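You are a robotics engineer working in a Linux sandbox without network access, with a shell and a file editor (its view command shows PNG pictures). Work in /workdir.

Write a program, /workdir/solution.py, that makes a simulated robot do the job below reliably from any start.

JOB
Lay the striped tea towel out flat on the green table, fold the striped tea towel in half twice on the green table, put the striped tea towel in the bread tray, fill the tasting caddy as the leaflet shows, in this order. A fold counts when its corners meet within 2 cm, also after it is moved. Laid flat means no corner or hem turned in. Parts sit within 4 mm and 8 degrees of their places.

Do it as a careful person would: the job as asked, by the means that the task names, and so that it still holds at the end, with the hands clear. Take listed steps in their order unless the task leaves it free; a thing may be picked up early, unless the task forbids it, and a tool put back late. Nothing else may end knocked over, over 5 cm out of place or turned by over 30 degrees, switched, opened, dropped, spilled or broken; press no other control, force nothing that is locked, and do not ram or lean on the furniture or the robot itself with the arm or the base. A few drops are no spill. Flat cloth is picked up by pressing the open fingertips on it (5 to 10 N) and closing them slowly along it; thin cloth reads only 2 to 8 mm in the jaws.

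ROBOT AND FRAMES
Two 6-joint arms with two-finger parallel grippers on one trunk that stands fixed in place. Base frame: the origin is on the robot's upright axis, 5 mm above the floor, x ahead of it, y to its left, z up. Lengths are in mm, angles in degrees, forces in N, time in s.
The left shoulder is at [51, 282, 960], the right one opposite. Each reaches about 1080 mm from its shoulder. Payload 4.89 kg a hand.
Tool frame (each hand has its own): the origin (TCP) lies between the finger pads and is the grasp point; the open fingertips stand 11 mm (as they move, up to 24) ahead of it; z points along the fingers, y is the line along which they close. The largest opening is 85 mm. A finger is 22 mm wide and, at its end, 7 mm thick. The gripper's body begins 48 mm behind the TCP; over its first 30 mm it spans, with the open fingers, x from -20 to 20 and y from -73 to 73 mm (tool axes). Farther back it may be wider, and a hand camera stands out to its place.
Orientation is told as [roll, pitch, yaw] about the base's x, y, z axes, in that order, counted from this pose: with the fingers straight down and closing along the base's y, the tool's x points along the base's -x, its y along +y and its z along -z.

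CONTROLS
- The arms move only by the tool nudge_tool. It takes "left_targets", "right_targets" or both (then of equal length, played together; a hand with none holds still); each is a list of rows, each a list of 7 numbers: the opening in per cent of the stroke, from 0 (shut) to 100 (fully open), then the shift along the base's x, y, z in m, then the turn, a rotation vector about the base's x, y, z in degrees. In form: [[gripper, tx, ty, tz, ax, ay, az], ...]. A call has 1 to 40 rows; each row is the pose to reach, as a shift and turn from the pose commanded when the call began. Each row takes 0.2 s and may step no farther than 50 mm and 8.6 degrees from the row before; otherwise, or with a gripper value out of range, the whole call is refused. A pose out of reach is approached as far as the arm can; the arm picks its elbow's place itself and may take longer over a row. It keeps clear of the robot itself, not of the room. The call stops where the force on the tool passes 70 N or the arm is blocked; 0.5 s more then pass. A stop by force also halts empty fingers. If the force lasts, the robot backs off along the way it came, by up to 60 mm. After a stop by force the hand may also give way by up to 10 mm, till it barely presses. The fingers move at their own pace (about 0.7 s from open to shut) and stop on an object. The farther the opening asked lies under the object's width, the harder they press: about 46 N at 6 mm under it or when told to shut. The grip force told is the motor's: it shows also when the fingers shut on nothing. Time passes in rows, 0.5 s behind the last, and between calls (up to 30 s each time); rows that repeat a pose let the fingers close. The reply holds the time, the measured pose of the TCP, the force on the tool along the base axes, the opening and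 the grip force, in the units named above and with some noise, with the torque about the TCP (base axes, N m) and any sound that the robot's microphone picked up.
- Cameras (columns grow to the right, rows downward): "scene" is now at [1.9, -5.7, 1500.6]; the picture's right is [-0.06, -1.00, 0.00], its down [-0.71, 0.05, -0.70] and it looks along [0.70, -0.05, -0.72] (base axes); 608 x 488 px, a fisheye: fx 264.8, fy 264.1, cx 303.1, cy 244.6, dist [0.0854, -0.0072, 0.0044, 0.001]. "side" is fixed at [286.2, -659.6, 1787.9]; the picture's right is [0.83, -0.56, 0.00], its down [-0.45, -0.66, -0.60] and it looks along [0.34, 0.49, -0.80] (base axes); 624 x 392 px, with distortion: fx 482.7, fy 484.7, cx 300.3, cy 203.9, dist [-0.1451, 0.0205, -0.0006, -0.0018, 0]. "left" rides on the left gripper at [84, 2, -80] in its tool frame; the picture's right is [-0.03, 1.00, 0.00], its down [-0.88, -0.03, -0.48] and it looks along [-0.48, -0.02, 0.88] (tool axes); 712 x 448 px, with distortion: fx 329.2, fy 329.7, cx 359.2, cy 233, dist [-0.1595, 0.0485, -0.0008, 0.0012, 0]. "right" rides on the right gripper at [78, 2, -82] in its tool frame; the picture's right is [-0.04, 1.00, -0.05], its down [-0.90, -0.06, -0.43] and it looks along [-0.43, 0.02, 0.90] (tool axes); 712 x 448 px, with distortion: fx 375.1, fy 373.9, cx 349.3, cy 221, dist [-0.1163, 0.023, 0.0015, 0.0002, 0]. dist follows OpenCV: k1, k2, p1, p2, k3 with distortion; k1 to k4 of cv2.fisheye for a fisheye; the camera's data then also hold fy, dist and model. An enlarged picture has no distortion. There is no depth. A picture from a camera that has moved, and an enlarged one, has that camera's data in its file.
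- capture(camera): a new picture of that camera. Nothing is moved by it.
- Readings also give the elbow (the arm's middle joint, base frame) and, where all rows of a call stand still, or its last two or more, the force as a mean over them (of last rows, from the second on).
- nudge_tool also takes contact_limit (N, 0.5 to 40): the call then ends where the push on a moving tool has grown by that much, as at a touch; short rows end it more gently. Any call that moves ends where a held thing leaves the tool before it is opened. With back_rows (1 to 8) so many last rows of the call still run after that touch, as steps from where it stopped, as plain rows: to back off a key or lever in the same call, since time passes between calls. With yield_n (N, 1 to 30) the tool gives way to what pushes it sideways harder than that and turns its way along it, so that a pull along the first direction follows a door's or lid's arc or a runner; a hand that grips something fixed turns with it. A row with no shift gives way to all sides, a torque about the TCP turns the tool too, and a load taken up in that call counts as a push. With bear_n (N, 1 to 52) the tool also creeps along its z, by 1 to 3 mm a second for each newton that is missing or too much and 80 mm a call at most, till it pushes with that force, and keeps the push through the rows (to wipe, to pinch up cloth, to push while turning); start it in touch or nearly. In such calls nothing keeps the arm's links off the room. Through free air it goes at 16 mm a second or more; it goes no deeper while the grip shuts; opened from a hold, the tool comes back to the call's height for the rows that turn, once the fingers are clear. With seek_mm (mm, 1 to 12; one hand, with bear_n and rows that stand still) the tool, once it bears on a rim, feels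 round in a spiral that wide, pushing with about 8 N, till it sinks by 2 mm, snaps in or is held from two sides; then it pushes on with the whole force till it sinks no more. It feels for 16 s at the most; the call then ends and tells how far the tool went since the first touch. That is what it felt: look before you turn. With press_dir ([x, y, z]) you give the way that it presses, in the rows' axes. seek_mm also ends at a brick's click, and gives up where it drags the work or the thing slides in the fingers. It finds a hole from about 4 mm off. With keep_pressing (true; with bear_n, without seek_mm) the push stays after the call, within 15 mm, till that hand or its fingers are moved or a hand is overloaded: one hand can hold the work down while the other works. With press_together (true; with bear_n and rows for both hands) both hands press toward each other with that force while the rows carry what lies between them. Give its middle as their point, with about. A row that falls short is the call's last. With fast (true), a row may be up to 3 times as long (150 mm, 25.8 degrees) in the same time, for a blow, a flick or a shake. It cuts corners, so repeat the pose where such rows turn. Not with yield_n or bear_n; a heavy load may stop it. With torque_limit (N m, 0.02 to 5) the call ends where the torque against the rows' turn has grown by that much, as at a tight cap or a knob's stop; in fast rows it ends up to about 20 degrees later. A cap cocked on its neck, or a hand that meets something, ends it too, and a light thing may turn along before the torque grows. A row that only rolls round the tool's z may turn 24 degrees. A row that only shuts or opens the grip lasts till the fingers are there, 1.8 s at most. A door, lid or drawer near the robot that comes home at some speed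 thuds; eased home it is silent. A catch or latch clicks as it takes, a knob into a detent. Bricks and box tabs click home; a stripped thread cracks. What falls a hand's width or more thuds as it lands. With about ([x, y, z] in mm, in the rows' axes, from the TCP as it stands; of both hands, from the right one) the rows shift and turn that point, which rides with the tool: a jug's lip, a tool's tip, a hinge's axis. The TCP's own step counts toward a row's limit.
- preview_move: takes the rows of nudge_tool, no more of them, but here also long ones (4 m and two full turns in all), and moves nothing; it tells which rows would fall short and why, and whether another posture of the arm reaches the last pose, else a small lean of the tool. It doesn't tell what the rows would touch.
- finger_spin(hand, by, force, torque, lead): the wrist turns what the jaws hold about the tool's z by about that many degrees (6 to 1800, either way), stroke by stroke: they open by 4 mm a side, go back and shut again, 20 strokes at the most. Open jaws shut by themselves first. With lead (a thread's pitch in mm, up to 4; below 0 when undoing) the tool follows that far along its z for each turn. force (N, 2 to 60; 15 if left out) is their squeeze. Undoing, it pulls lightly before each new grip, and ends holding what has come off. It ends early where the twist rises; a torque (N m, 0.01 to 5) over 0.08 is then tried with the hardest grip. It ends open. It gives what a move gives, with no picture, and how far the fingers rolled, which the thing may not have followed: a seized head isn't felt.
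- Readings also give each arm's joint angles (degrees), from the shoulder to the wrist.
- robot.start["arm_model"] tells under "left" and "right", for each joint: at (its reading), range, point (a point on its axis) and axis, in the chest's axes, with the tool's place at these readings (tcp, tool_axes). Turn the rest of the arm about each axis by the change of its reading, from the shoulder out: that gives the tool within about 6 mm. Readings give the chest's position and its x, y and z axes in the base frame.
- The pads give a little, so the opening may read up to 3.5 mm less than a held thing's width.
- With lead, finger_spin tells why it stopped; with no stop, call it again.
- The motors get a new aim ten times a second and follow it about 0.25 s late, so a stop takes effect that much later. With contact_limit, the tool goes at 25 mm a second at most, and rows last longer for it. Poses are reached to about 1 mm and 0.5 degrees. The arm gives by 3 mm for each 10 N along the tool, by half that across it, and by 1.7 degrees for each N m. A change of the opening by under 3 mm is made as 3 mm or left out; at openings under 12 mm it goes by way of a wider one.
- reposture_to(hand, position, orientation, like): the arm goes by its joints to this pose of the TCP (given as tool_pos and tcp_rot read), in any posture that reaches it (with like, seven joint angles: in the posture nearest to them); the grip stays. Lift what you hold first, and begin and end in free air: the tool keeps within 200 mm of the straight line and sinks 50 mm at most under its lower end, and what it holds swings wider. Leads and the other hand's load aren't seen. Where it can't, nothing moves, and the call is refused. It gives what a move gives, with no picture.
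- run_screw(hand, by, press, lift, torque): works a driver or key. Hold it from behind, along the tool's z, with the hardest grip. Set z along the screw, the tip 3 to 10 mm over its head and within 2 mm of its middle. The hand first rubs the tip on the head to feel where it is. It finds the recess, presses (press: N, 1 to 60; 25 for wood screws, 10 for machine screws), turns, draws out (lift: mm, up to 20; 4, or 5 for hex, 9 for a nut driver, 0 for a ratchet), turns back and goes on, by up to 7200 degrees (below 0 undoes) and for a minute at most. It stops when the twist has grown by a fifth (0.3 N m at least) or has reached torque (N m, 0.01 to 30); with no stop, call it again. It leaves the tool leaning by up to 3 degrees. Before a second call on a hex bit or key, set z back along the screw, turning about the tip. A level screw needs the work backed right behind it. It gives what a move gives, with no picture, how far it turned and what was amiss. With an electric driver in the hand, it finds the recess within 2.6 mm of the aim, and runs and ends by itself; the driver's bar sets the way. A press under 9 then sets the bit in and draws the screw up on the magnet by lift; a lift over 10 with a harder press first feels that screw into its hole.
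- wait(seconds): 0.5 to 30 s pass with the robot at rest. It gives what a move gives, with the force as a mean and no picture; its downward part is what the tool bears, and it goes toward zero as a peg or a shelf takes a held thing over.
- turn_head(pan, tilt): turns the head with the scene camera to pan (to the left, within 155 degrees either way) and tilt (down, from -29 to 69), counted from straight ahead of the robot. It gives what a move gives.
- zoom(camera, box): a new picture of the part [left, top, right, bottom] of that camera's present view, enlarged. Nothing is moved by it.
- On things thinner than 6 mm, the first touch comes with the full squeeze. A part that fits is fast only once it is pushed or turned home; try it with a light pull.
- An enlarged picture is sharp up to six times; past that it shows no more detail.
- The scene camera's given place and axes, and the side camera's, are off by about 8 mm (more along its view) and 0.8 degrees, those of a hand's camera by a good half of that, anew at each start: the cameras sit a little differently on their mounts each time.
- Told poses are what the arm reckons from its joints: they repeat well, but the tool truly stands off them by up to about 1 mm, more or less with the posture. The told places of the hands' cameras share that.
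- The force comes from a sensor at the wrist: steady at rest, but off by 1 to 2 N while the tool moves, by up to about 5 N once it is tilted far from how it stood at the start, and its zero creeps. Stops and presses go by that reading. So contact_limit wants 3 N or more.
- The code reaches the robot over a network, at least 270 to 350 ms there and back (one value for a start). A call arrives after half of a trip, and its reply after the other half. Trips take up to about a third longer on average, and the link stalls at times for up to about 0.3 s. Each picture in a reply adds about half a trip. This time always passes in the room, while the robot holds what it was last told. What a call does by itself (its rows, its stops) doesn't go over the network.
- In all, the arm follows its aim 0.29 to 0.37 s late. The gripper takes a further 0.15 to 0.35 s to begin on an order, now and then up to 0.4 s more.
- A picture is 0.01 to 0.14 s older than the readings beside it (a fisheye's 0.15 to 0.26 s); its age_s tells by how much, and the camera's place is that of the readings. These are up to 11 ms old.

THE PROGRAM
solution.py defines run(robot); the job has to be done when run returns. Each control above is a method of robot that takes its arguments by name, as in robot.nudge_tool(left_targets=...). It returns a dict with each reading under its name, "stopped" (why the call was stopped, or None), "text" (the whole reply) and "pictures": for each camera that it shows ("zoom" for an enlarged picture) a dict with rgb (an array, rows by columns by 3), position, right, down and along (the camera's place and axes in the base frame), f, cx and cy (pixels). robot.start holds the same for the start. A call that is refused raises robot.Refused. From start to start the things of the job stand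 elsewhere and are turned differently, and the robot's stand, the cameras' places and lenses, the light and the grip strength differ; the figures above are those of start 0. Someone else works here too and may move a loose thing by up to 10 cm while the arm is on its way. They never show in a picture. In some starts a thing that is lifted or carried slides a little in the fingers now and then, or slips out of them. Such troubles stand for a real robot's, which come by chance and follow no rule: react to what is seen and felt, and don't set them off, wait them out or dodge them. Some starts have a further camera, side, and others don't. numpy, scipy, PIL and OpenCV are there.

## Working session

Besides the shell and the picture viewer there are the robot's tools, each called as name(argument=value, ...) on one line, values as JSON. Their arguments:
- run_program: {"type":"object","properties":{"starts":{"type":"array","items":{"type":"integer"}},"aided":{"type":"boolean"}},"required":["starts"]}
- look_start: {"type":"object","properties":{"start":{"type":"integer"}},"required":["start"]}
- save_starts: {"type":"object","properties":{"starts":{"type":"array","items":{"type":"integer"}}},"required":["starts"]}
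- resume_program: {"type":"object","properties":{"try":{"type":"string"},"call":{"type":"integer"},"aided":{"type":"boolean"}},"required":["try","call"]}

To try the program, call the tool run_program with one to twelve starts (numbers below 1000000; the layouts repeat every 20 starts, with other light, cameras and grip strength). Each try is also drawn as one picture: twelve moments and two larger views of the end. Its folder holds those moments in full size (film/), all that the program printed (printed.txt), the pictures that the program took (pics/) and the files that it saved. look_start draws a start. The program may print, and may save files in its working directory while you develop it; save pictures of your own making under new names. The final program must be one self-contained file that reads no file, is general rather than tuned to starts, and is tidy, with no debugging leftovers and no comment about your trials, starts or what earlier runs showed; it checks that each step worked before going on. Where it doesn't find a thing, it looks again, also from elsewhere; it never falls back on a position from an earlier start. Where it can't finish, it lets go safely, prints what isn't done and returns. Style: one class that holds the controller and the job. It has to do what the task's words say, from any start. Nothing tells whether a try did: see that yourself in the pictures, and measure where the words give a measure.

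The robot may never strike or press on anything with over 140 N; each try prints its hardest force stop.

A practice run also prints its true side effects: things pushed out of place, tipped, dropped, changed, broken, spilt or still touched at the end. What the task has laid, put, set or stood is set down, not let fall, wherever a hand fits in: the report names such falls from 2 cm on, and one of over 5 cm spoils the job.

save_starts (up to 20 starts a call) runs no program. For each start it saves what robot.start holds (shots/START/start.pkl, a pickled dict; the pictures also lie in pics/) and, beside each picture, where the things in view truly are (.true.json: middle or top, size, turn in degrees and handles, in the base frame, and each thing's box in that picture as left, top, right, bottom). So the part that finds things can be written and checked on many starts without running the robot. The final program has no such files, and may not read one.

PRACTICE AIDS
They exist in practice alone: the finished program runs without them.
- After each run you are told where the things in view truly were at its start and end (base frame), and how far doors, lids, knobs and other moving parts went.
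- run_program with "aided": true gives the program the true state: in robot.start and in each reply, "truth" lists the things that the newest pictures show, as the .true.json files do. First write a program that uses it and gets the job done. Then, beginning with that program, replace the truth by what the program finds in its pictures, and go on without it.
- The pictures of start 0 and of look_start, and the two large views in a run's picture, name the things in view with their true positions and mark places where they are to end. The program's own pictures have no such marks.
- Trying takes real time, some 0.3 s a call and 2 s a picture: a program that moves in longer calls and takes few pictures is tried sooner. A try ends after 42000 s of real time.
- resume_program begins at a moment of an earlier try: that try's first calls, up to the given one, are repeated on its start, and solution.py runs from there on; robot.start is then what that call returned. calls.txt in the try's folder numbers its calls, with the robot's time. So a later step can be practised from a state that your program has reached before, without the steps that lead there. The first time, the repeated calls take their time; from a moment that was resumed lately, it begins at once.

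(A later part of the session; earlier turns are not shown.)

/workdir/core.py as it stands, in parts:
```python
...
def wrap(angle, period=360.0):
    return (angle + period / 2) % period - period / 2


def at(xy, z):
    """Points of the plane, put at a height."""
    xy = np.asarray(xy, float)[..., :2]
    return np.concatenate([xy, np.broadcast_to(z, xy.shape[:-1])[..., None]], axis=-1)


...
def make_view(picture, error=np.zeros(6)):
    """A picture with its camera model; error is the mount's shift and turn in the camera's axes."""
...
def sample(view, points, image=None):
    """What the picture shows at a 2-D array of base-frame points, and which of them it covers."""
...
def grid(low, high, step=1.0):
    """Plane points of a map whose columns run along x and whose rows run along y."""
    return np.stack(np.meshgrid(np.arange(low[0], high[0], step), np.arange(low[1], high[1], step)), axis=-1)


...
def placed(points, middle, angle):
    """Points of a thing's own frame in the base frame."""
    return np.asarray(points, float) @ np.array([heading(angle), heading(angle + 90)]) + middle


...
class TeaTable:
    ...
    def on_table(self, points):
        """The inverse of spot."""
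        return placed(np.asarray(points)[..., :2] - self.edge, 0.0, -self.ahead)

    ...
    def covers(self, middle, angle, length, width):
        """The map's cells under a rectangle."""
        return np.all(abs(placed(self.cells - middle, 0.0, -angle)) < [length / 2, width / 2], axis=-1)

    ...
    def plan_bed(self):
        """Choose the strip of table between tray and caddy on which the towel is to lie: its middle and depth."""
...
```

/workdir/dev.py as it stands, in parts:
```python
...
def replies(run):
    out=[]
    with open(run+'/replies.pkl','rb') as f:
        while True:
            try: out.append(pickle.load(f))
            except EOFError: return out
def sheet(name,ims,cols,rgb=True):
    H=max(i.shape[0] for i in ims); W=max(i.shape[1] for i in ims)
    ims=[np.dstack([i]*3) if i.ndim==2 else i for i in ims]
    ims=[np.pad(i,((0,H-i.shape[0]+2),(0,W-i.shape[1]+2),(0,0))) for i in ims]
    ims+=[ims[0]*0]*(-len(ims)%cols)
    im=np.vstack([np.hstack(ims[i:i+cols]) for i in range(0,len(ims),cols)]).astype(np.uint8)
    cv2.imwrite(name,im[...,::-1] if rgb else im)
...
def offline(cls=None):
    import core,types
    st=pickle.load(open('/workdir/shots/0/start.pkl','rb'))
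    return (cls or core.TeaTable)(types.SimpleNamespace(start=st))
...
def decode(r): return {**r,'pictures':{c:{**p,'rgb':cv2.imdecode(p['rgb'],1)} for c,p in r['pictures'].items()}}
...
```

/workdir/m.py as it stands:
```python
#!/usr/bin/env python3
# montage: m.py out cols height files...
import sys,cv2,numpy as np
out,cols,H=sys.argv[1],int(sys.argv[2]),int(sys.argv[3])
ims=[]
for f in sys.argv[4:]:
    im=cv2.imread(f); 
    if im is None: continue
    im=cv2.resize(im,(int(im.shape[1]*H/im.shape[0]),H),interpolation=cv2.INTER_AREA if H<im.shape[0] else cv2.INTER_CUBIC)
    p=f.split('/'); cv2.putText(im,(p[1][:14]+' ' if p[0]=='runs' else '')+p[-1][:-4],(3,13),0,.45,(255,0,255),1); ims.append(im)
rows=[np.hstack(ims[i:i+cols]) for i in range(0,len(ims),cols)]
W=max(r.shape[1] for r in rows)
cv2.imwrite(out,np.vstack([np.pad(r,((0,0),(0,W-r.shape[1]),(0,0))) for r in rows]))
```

View /workdir/start0/pics/000_side.png

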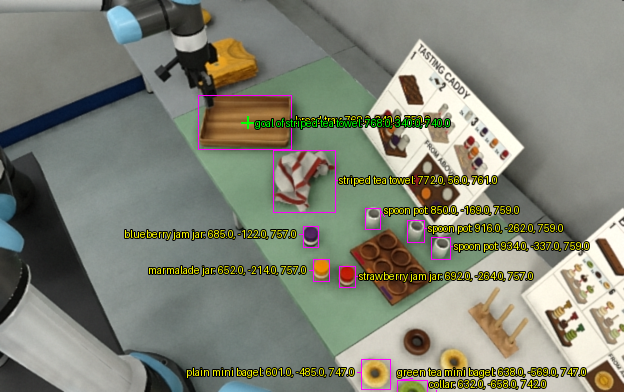

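```bash
cd /workdir && ls runs | tr '\n' ' '; cat story.py fake.py t13.py; nproc; free -g; ls shots | tr '\n' ' '; cat shots/0/pics/000_left.true.json | head -80
```

```text
002_start0 003_start0 004_start12 004_start14 004_start15 005_start21 005_start24 005_start25 005_start26 005_start27 005_start28 005_start29 005_start31 005_start34 005_start35 005_start37 005_start38 006_start10 006_start13 006_start19 007_start27 007_start28 007_start38 008_start0 008_start10 008_start12 008_start27 008_start28 008_start38 009_start0 009_start10 009_start12 009_start27 009_start28 009_start38 010_start38 011_start38 012_start38 013_start38 014_start38 015_start38 016_start38 017_start38 018_start38 019_start38 020_start38 021_start38 022_start38 023_start38 024_start38 025_start38 026_start38 027_start38 028_start38 029_start38 030_start38 031_start38 032_start38 033_start38 034_start38 035_start38 036_start38 037_start38 038_start38 #!/usr/bin/env python3
import sys,glob,re
for d in sorted(glob.glob('runs/'+sys.argv[1]+'*')):
    out=[]
    for l in open(d+'/log.txt'):
        if l.startswith('STATE see'): out.append('['+l.split()[1][3:]+']')
        elif l.startswith('DBG'): out.append(l.split()[1]+':'+'/'.join(re.findall(r'-?\d+\.?\d*',l)[:5]))
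        elif l.startswith('>>') and l.split()[1] not in('plan_carry','spot_part','survey'):
            r=l.rsplit('= ',1)[1].split()[0]
            if r!='True' or l.split()[1] in('trail',): out.append(l.split()[1]+'='+r[:5])
        elif 'TXT' in l: out.append(l.split()[0]+' '+l.split('TXT')[1][:110])
        elif 'STOP' in l and 'contact_limit' not in l: out.append(l.split()[0]+' '+l.split('STOP')[1].strip()[:80])
    print(d[5:],' '.join(out))
"""kinematic stand-in for the robot: checks rows, reach, arm gap"""
from dj import *
class Fake:
    class Refused(Exception): pass
    truth=None; n=0
    def __init__(s,quiet=False): s.start=pickle.load(open('/workdir/shots/0/start.pkl','rb')); s.quiet=quiet; s.t=0; s.bad=[]
    def log(s,*a): pass
    def nudge_tool(s,**kw):
        j=s.j; out={'stopped':None,'text':''}; P={h:(*j.aim[h],j.opening[h]) for h in HANDS}; worst=[1e3,1e3,0,0]
        hs=[h for h in HANDS if h+'_targets' in kw]
        for k in range(len(kw[hs[0]+'_targets'])):
            for h in hs:
                r=np.array(kw[h+'_targets'][k]); new=(j.aim[h][0]+r[1:4]*1000,turn(r[4:])@j.aim[h][1],r[0]*.85)
                assert dist(new[0],P[h][0])<=50 and np.linalg.norm(turn_between(P[h][1],new[1]))<=8.6
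                P[h]=new; worst[0]=min(worst[0],j.slack(h,*new[:2])); worst[2]=max(worst[2],abs(j.wrist_yaw(h,*new[:2])-j.straight(h,*new[:2]))); worst[3]=max(worst[3],np.degrees(np.arccos(min(1,-new[1][2,2]))))
            worst[1]=min(worst[1],ball_gap(*(j.balls(h,*P[h]) for h in HANDS))); s.t+=.2
            if kw.get('contact_limit') and len(hs)==2 and dist(*(P[h][0]+24*P[h][1][:,2] for h in HANDS))>s.D: out['stopped']='taut'; break
        for h in hs:
            out[h+'_tool_pos']=P[h][0]; out[h+'_tcp_rot']=Rotation.from_matrix(P[h][1]@FINGERS_DOWN).as_euler('xyz',degrees=True); out[h+'_finger_gap']=max(P[h][2],3)
        if worst[0]<2 or worst[1]<5 or worst[2]>170: s.bad.append((s.n,np.round(worst).tolist()))
        if not s.quiet: print(s.n,k+1,np.round(worst),[P[h][0].round().tolist() for h in hs])
        s.n+=1
        return out
def fake(run,name,quiet=False,cls=TeaTable):
    f=Fake(quiet); j=cls(f); f.j=j; f.D=300; return restore(j,run,name,False)
import json,glob,numpy as np,cv2,os
from core import *
from dev import sheet,label
ims=[]
for s in sorted(map(int,os.listdir('shots')))[:20]:
    T={}
    for f in glob.glob(f'shots/{s}/pics/*.true.json'):
        d=json.load(open(f))
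        for t in (d if isinstance(d,list) else d.get('things',[])): T[t['name']+str('top' in t)+str(t.get('centre'))]=t
    tb=([t for t in T.values() if t['name']=='green table']+[{'yaw':-90,'top':[875,40]}])[0]; ah=tb['yaw']+90; e=np.array(tb['top'][:2])-295*heading(ah)
    on=lambda p: placed(np.array(p)[...,:2]-e,0.,-ah)
    im=np.full((240,360,3),255,np.uint8); px=lambda p:(np.array([180,235])-on(p)[...,::-1]*0.38).astype(np.int32)
    R={}
    for t in T.values():
        if 'centre' in t and 'size' in t:
            q=placed(np.array([(1,1),(1,-1),(-1,-1),(-1,1)])*np.array(t['size'][:2])/2,np.array(t['centre'][:2]),t['yaw']); R[t['name']]=on(q)
            cv2.polylines(im,[px(q)],True,(200,0,0) if 'jar' in t['name'] else (0,0,200) if 'pot' in t['name'] else (0,0,0))
        elif 'corners' in t: cv2.polylines(im,[px(t['corners'])],True,(255,0,255))
    cv2.rectangle(im,(11,11),(349,235),(0,160,0))
    lane=R['bread tray'][:,1].min()-R['tasting caddy'][:,1].max() if 'tasting caddy' in R and 'bread tray' in R else 0
    ims.append(label(im,f'{s} lane {lane:.0f} y{e[1]:.0f}'))
sheet('v/a.png',ims,5)
2
               total        used        free      shared  buff/cache   available
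Mem:               3           0           3           0           0           3
Swap:              0           0           0
0 1 10 11 12 13 14 15 16 17 18 19 2 3 4 5 6 7 8 9 {"time_s": 0.0, "things": [{"name": "striped tea towel", "centre": [772.0, 56.0, 761.0], "corners": [[715.0, -33.0, 736.0], [887.0, 49.0, 736.0], [824.0, 114.0, 765.0], [674.0, 41.0, 758.0]], "top_z": 819.0, "own_corners": [[882.0, 35.0, 736.0], [822.0, 92.0, 739.0], [730.0, -36.0, 736.0], [674.0, 41.0, 758.0]], "lies_open": 0.15, "box": [152, 211, 267, 345]}, {"name": "green table", "top": [872.0, 38.0, 735.0], "size": [890.0, 590.0], "yaw": -92.0}, {"name": "bread tray", "top": [768.0, 340.0, 740.0], "size": [192.0, 258.0], "yaw": -126.0}, {"name": "strawberry jam jar", "centre": [692.0, -264.0, 757.0], "size": [37.0, 37.0, 43.0], "yaw": -157.0, "tilt": 0, "foot_top_z": [735.0, 778.0], "box": [-9, 223, 13, 249]}, {"name": "spoon pot", "centre": [850.0, -169.0, 759.0], "size": [36.0, 36.0, 48.0], "yaw": 168.0, "tilt": 0, "foot_top_z": [735.0, 783.0], "box": [73, 304, 118, 346]}, {"name": "marmalade jar", "centre": [652.0, -214.0, 757.0], "size": [37.0, 37.0, 43.0], "yaw": -177.0, "tilt": 0, "foot_top_z": [735.0, 778.0], "box": [-10, 188, 30, 228]}, {"name": "spoon pot", "centre": [916.0, -262.0, 759.0], "size": [36.0, 36.0, 48.0], "yaw": -167.0, "tilt": 0, "foot_top_z": [735.0, 783.0], "box": [43, 334, 88, 373]}, {"name": "blueberry jam jar", "centre": [685.0, -122.0, 757.0], "size": [37.0, 37.0, 43.0], "yaw": -146.0, "tilt": 0, "foot_top_z": [735.0, 778.0], "box": [50, 209, 99, 249]}, {"name": "spoon pot", "centre": [934.0, -337.0, 759.0], "size": [36.0, 36.0, 48.0], "yaw": -165.0, "tilt": 0, "foot_top_z": [735.0, 783.0], "box": [5, 341, 54, 379]}, {"name": "bread tray", "centre": [768.0, 340.0,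 750.0], "size": [202.0, 268.0, 30.0], "yaw": -126.0, "tilt": 0, "foot_top_z": [735.0, 765.0], "box": [318, 142, 564, 366]}, {"name": "collar", "centre": [632.0, -658.0, 742.0], "size": [54.0, 54.0, 15.0], "yaw": -168.0, "tilt": 0, "foot_top_z": [735.0, 750.0]}, {"name": "collar", "centre": [589.0, -791.0, 742.0], "size": [54.0, 54.0, 15.0], "yaw": 173.0, "tilt": 0, "foot_top_z": [735.0, 750.0]}, {"name": "green tea mini bagel", "centre": [638.0, -569.0, 747.0], "size": [62.0, 59.0, 23.0], "yaw": 57.0, "tilt": 0, "foot_top_z": [735.0, 758.0]}, {"name": "plain mini bagel", "centre": [601.0, -485.0, 747.0], "size": [62.0, 59.0, 23.0], "yaw": -170.0, "tilt": 0, "foot_top_z": [735.0, 758.0]}]}
```

```bash
cd /workdir && python3 story.py 008; echo; python3 story.py 009; for r in runs/009*; do echo $r; grep -h "TRUE" $r/log.txt | tail -1 | cut -c1-200; ls $r | grep "^see.*png" | tr '\n' ' '; echo; done; python3 m.py v/a.png 6 250 $(ls runs/009_start38/see*.png runs/009_start12/see*.png)
```

```text
008_start0 [01] [02] plan_pinch={'rig lead=False lead=False taut:148.46 lead=False laid:148.46 lead=False [03] plan_pinch={'lef lead=False lead=False taut:303.29 laid:303.29 [04] plan_pinch={'lef lead=False taut:278.62 laid:278.62 [05]
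008_start10 [01] [02] plan_pinch={'rig lead=False taut:418.83 laid:418.83 [03] plan_pinch={'rig pinch=False lead=False [04] plan_pinch={'rig lead=False lead=False taut:445.96 laid:445.96 [05]
008_start12 [01] [02] plan_pinch={'lef lead=False lead=False taut:424.92 laid:424.92 [03] plan_pinch={'rig pinch=False lead=False [04] plan_pinch={'rig lead=False lead=False taut:401.14 laid:401.14 [05]
008_start27 [01] [02] plan_pinch={'lef lead=False taut:250.46 laid:250.46 [03] plan_pinch=None plan_pinch={'rig lead=False lead=False taut:376.64 laid:376.64 [04] plan_pinch={'lef lead=False lead=False taut:415.53 laid:415.53 [05]
008_start28 [01] carry_part=False [02] plan_pinch={'lef lead=False lead=False taut:224.14 laid:224.14 [03] plan_pinch={'rig lead=False lead=False taut:268.87 laid:268.87 [04] plan_pinch={'rig lead=False taut:473.41 laid:473.41 [05]
008_start38 [01] [02] plan_pinch={'rig lead=False lead=False taut:433.79 laid:433.79 [03] plan_pinch={'rig lead=False taut:440.19 laid:440.19 [04] plan_pinch={'rig lead=False lead=False taut:459.06 laid:459.06 [05]

009_start0 [01] [02] taut:155.21/0.37/0.0/0.3/0.0 trail=True [04] fetch_corner=False spread=None [05] taut:419.72/0.32/0.0/0.37/0.0 laid:419.72 [08] [09] taut:182.41/0.55/0.0/0.52/0.0 trail=True [11] fetch_corner=False spread=None [12]
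009_start10 [01] [02] taut:431.27/0.3/0.0/0.23/0.0 laid:431.27 [05] [06] taut:174.66/0.55/0.0/0.59/0.18 trail=True [08] fetch_corner=False spread=None [09] taut:302.34/0.49/0.0/0.32/0.0 trail=True [11] fetch_corner=False spread=None [12]
009_start12 [01] [02] taut:419.01/0.41/0.0/0.4/0.0 laid:419.01 [05] fetch_corner=False spread=None [06] taut:480.32/0.46/0.0/0.32/0.0 laid:480.32 [09] [10] taut:236.72/0.72/0.08/0.55/0.0 laid:236.72 spread=None [13]
009_start27 [01] [02] taut:180.76/0.46/0.0/0.6/-15.08 trail=True [04] fetch_corner=False spread=None [05] taut:343.02/0.24/0.0/0.51/0.0 trail=True [07] [08] taut:283.11/0.61/0.06/0.51/0.0 trail=True [10] [11] taut:423.33/0.61/0.06/0.79/0.14 laid:423.33 [14] [15] taut:258.02/0.73/0.13/0.79/0.14 laid:258.02 spread=None [18]
009_start28 [01] carry_part=False [02] taut:230.04/0.27/0.0/0.51/0.0 trail=True [04] fetch_corner=False spread=None [05] taut:314.59/0.25/0.0/0.48/0.0 trail=True [07] [08] pinch=False [09] trail=True [10] [11] taut:336.1/0.72/-0.01/0.48/0.0 trail=True [13] [14] taut:383.13/0.72/-0.01/0.25/0.0 trail=True [16] [17] taut:485.2/0.72/-0.01/0.4/0.0 laid:485.2 [20] [21] pinch=False [22] pinch=False [23] pinch=False take_tip=False fetch_corner=False spread=None [24]
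009_start38 [01] [02] taut:345.91/0.39/0.0/0.31/0.0 trail=True [04] [05] taut:377.61/0.39/0.0/0.78/-0.27 trail=True [07] [08] taut:456.97/0.81/0.1/0.78/-0.27 laid:456.97 [11] [12] taut:244.5/0.81/0.1/0.65/-0.09 laid:244.5 spread=None [15] pinch=False [16] pinch=False [17] taut:453.38/0.44/0.0/0.73/30.15 laid:453.38 [20] fetch_corner=False spread=None [21]
runs/009_start0
#118 capture t=None real=1165 right pic39 TRUE [[827, 79, 736], [733, -4, 755], [877, -14, 760], [773, 93, 805]] open 0.23 top 805.0
see01_top.png see02_top.png see03_taut.png see04_head.png see05_top.png see06_taut.png see07_laid.png see08_head.png see09_close.png see10_taut.png see11_head.png see12_top.png 
runs/009_start10
#117 capture t=None real=1042 right pic39 TRUE [[729, -102, 740], [763, 94, 747], [728, 45, 779], [911, -36, 759]] open 0.29 top 814.0
see01_top.png see02_top.png see03_taut.png see04_laid.png see05_head.png see06_close.png see07_taut.png see08_head.png see09_top.png see10_taut.png see11_head.png see12_top.png 
runs/009_start12
#97 capture t=None real=814 right pic37 TRUE [[945, 227, 740], [945, -35, 742], [611, -7, 746], [710, 263, 744]] open 0.72 top 767.0
see01_top.png see02_top.png see03_taut.png see04_laid.png see05_head.png see06_top.png see07_taut.png see08_laid.png see09_head.png see10_close.png see11_taut.png see12_laid.png see13_top.png 
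runs/009_start27
#141 capture t=None real=1466 right pic46 TRUE [[661, -97, 736], [778, -174, 764], [951, -283, 746], [963, 2, 735]] open 0.56 top 769.0
see01_top.png see02_top.png see03_taut.png see04_head.png see05_top.png see06_taut.png see07_head.png see08_close.png see09_taut.png see10_head.png see11_close.png see12_taut.png see13_laid.png see14_head.png see15_close.png see16_taut.png see17_laid.png see18_top.png 
runs/009_start28
#174 capture t=None real=2004 right pic56 TRUE [[679, 4, 736], [961, -10, 735], [671, 167, 735], [906, 287, 735]] open 0.43 top 772.0
see01_top.png see02_top.png see03_taut.png see04_head.png see05_top.png see06_taut.png see07_head.png see08_close.png see09_close.png see10_head.png see11_close.png see12_taut.png see13_head.png see14_close.png see15_taut.png see16_head.png see17_close.png see18_taut.png see19_laid.png see20_head.png see21_close.png see22_close.png see23_close.png see24_top.png 
runs/009_start38
#134 capture t=None real=1404 right pic47 TRUE [[706, -85, 765], [946, -157, 774], [696, 43, 748], [914, 144, 769]] open 0.4 top 787.0
see01_top.png see02_top.png see03_taut.png see04_head.png see05_close.png see06_taut.png see07_head.png see08_close.png see09_taut.png see10_laid.png see11_head.png see12_close.png see13_taut.png see14_laid.png see15_top.png see16_close.png see17_close.png see18_taut.png see19_laid.png see20_head.png see21_top.png 
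```

View /workdir/v/a.png

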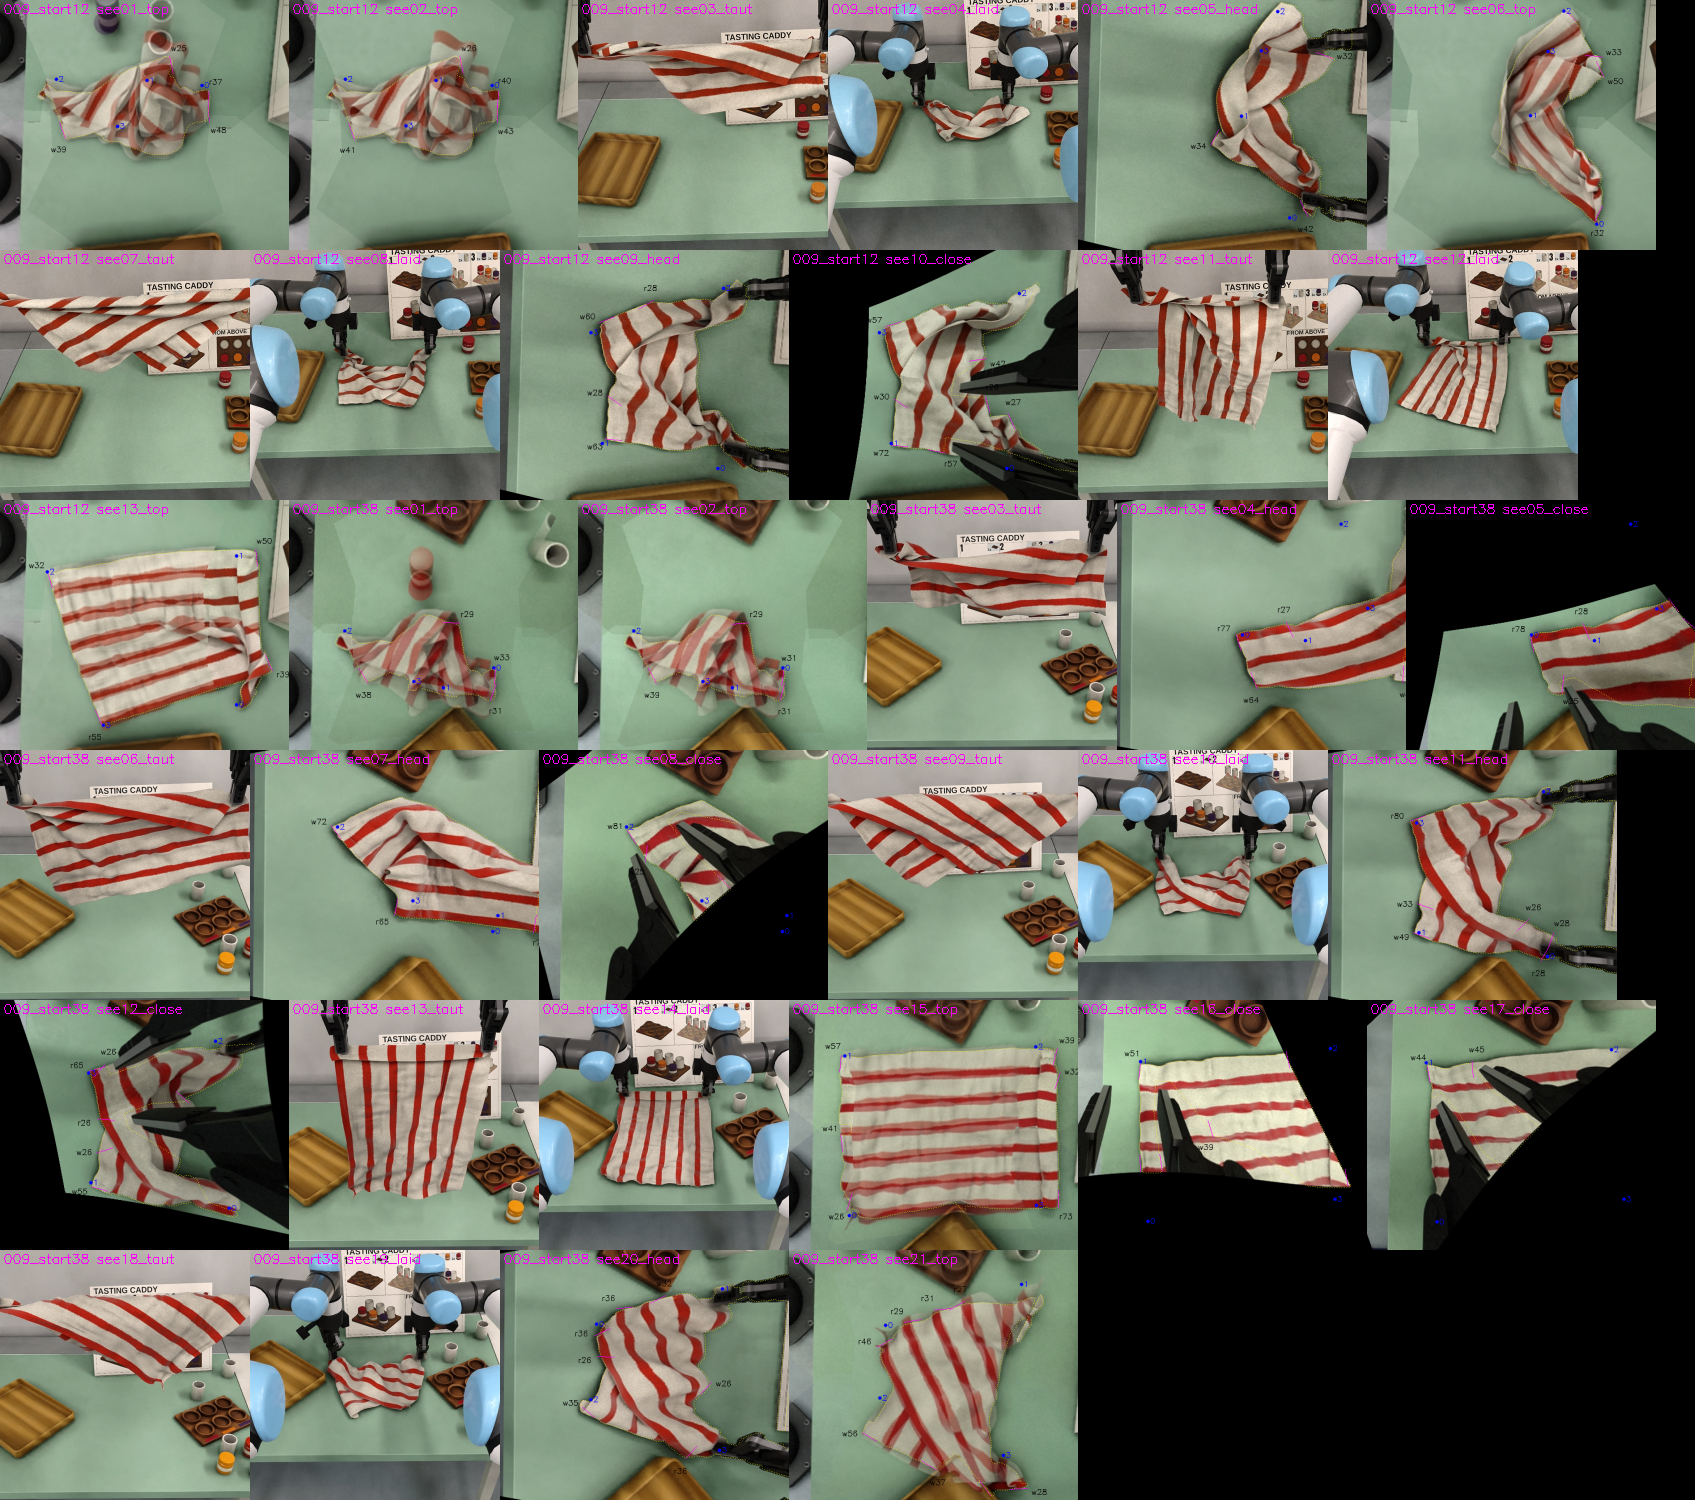

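```bash
cd /workdir && ls runs/005_start21 | head -30; cat > t14.py <<'E'
from dj import *
ims=[]
for d in sorted(glob.glob('runs/00[4569]*')):
    st=sorted(glob.glob(d+'/state_*.pkl'))
    if not st: print(d,'none'); continue
    j=offline(); j.__dict__.update(pickle.load(open(st[0],'rb')))
    try: j.plan_bed()
    except Exception as e: print(d,e); continue
    depth,left=np.moveaxis(j.on_table(j.cells),-1,0)
    tr=j.covers(*j.tray); cd=j.covers(j.caddy[:2],j.caddy[2],177*j.scale,130*j.scale)
    print(d,'edge',j.edge.round(),round(j.ahead),'bed',round(j.bed),'D',round(j.bed_depth),'tray',left[tr].min().round(),left[tr].max().round(),depth[tr].min().round(),'caddy',left[cd].max().round(),j.on_table(j.caddy[:2]).round(),round(wrap(j.caddy[2]-j.ahead-90,180)),round(j.scale,3))
E
python3 t14.py; python3 t13.py
```

```text
calls.txt
film
film.png
log.txt
pics
printed.txt
replies.pkl
solution.py
runs/004_start12 none
runs/004_start14 none
runs/004_start15 none
runs/005_start21 none
runs/005_start24 none
runs/005_start25 none
runs/005_start26 none
runs/005_start27 none
runs/005_start28 none
runs/005_start29 none
runs/005_start31 none
runs/005_start34 none
runs/005_start35 none
runs/005_start37 none
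runs/005_start38 none
runs/006_start10 none
runs/006_start13 none
runs/006_start19 none
runs/009_start0 edge [571.  48.] -2 bed -53 D 434 tray 140.0 457.0 21.0 caddy -246.0 [ 250. -336.] -1 1.016
runs/009_start10 edge [573.  46.] -3 bed -45 D 437 tray 150.0 372.0 161.0 caddy -239.0 [ 244. -334.] 12 0.965
runs/009_start12 edge [568.  70.] 2 bed -5 D 432 tray 193.0 441.0 85.0 caddy -234.0 [ 236. -332.] -4 1.056
runs/009_start27 edge [601. -42.] -5 bed -66 D 408 tray 90.0 321.0 87.0 caddy -222.0 [ 252. -325.] 30 0.965
runs/009_start28 edge [566. 117.] 6 bed -24 D 457 tray 169.0 398.0 166.0 caddy -218.0 [ 245. -323.] 12 1.071
runs/009_start38 edge [574.  78.] 1 bed -81 D 466 tray 59.0 384.0 102.0 caddy -221.0 [ 250. -336.] 30 1.071
```

View /workdir/v/a.png

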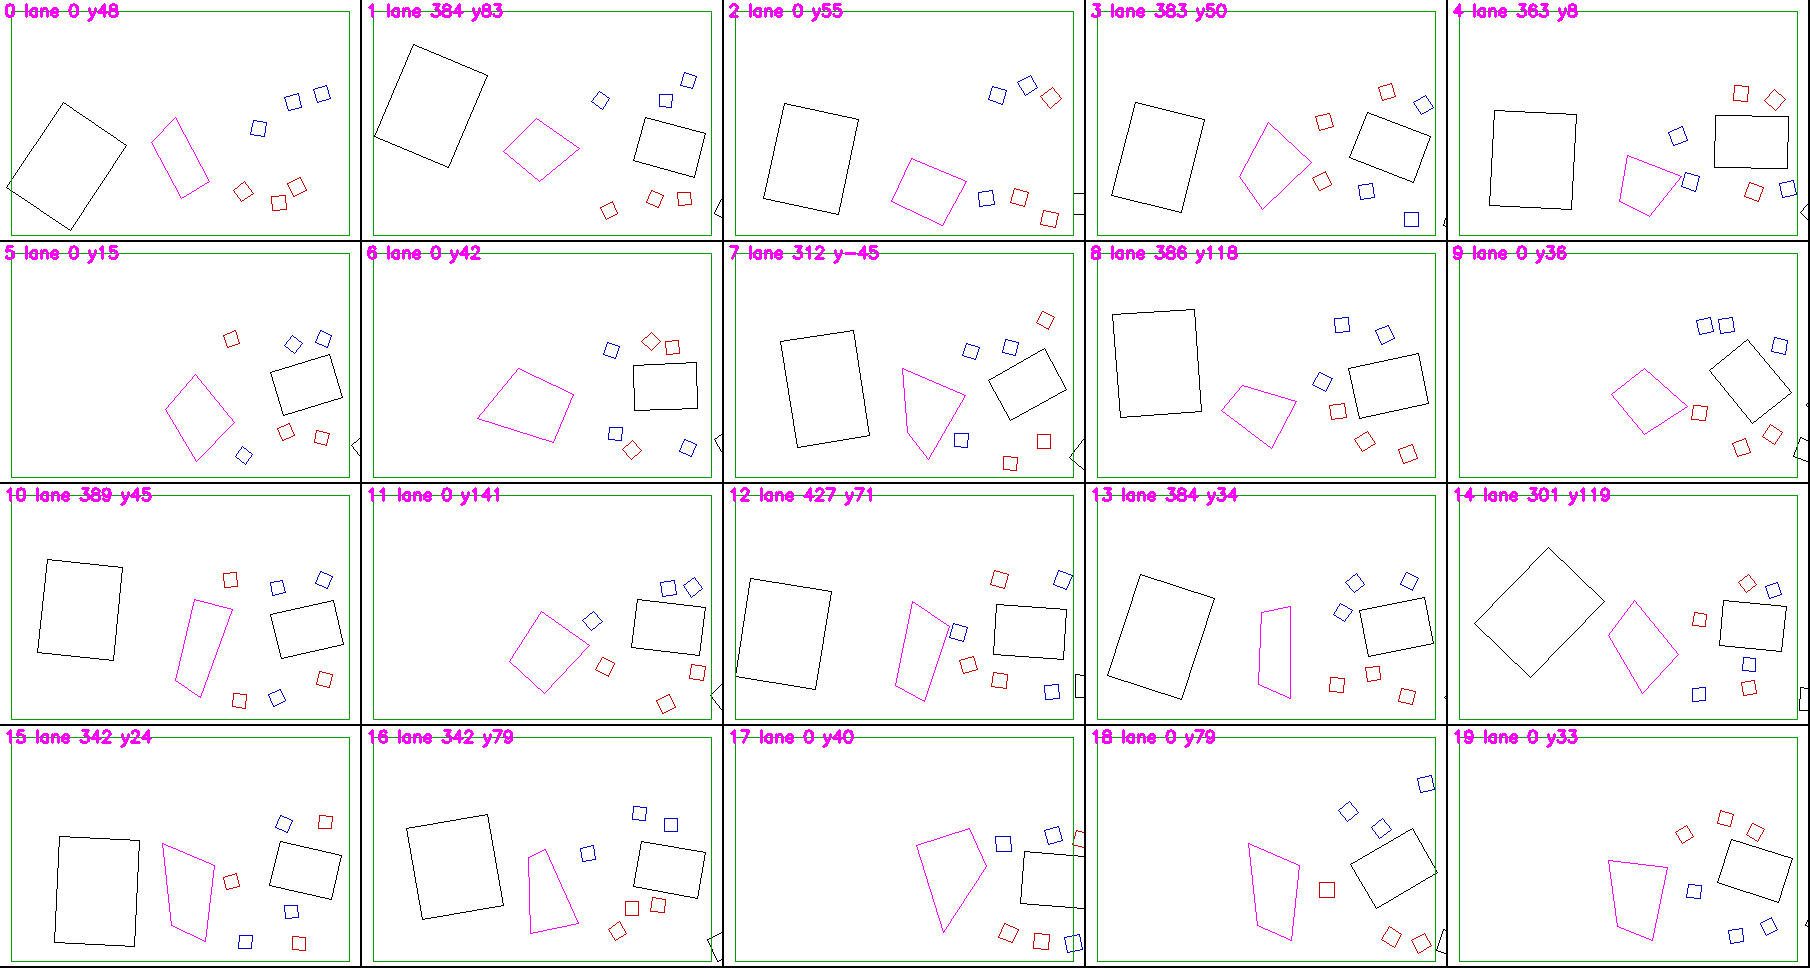

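```bash
cd /workdir && cat t4.py | head -30; cat > t15.py <<'E'
from dj import *
ims=[]
for d in sorted(glob.glob('runs/009*')):
    j=offline(); j.__dict__.update(pickle.load(open(d+'/state_see01.pkl','rb')))
    R=[(kw['camera'],decode(r)['pictures'][kw['camera']]) for n,kw,r in replies(d) if n=='capture' and kw['camera']=='right'][:6]
    for cam,p in R:
        v=make_view(p,j.mount[cam]); c=j.caddy; a=wrap(c[2]-j.ahead+90,180)+j.ahead-90
        P=placed(grid((-95,-75),(95,75),.7)[::-1]*c[3],c[:2],a)
        im=np.ascontiguousarray(sample(v,at(P,j.floor+11*c[3]))[0])
        for k in (-1,0,1): cv2.circle(im,(int((95+k*55.6)/.7),int((75+56.5)/.7)),2,(0,255,255),-1)
        ims.append(im)
sheet('v/a.png',ims,6)
E
python3 t15.py
```

```text
from core import *; from dev import *
np.set_printoptions(precision=1,suppress=True,linewidth=200)
cal=pickle.load(open('cal5.pkl','rb')); ims=[]; RR={'pot':[],'jar':[]}
for run in sorted(cal):
    m,zt=cal[run]; R=replies(run); T=list({str(t.get('centre',t.get('top'))):t for r in R for t in r[2].get('truth') or []}.values())
    j=offline(); P=pics(run); ok=j.find_table(make_view(pic(P[1])))
    tb=[t for t in T if 'table' in t['name']][0]; e=np.array(tb['top'][:2])-295*heading(tb['yaw']+90)
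    print(run[-2:],ok,j.edge-e,round(j.ahead-tb['yaw']-90,1),round(j.breadth),end=' | ')
    j.floor=zt; t0=time.time(); c=[t for t in T if 'caddy' in t['name']][0]; s=c['size'][0]/175
    tp=[t for t in T if 'jar' in t['name'] or 'pot' in t['name']]; hits=[[] for t in tp]; fp=[]
    for i,f in enumerate(P[3:]):
        v=j.tinted(make_view(pic(f),m[HANDS[i%2]])); lo,hi=np.array([540,j.edge[1]-500]),np.array([1120,j.edge[1]+100])
        if i in(1,7,9):
            q=find_caddy(v,zt,lo,hi); print(None if q is None else np.r_[placed(q[:2]-c['centre'][:2],0,-c['yaw']),wrap(q[2]-c['yaw'],180),q[3]*175-c['size'][0]],end='')
        for k,p,cl in find_parts(v,zt,lo,hi,s):
            d=[dist(p,t['centre'][:2]) for t in tp]; a=int(np.argmin(d))
            if d[a]<8 and {'sp':'pot','st':'red','ma':'orange','bl':'purple'}[tp[a]['name'][:2]]==k: hits[a].append((v,p,k))
    print([len(h) for h in hits])
    for t,h in zip(tp,hits):
        if len(h)>2:
            k=h[0][2]; f,cl=fit_circles([x[0] for x in h],lambda p:(p[None,:2],p[3]*s,zt+p[2]*s,-1 if k=='pot' else 0),[*h[0][1],PART_HEIGHT[k],14.5 if k=='pot' else 18],[1,1,1,.3])
            e1=max(dist(centre_part([x[0]],k,x[1],zt,s)[0],t['centre'][:2]) for x in h)
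            RR['pot' if k=='pot' else 'jar'].append([dist(f[:2],t['centre'][:2]),f[2],f[3],cl,e1])
for k,v in RR.items(): print(k,np.percentile(v,[0,50,90,100],axis=0))
```

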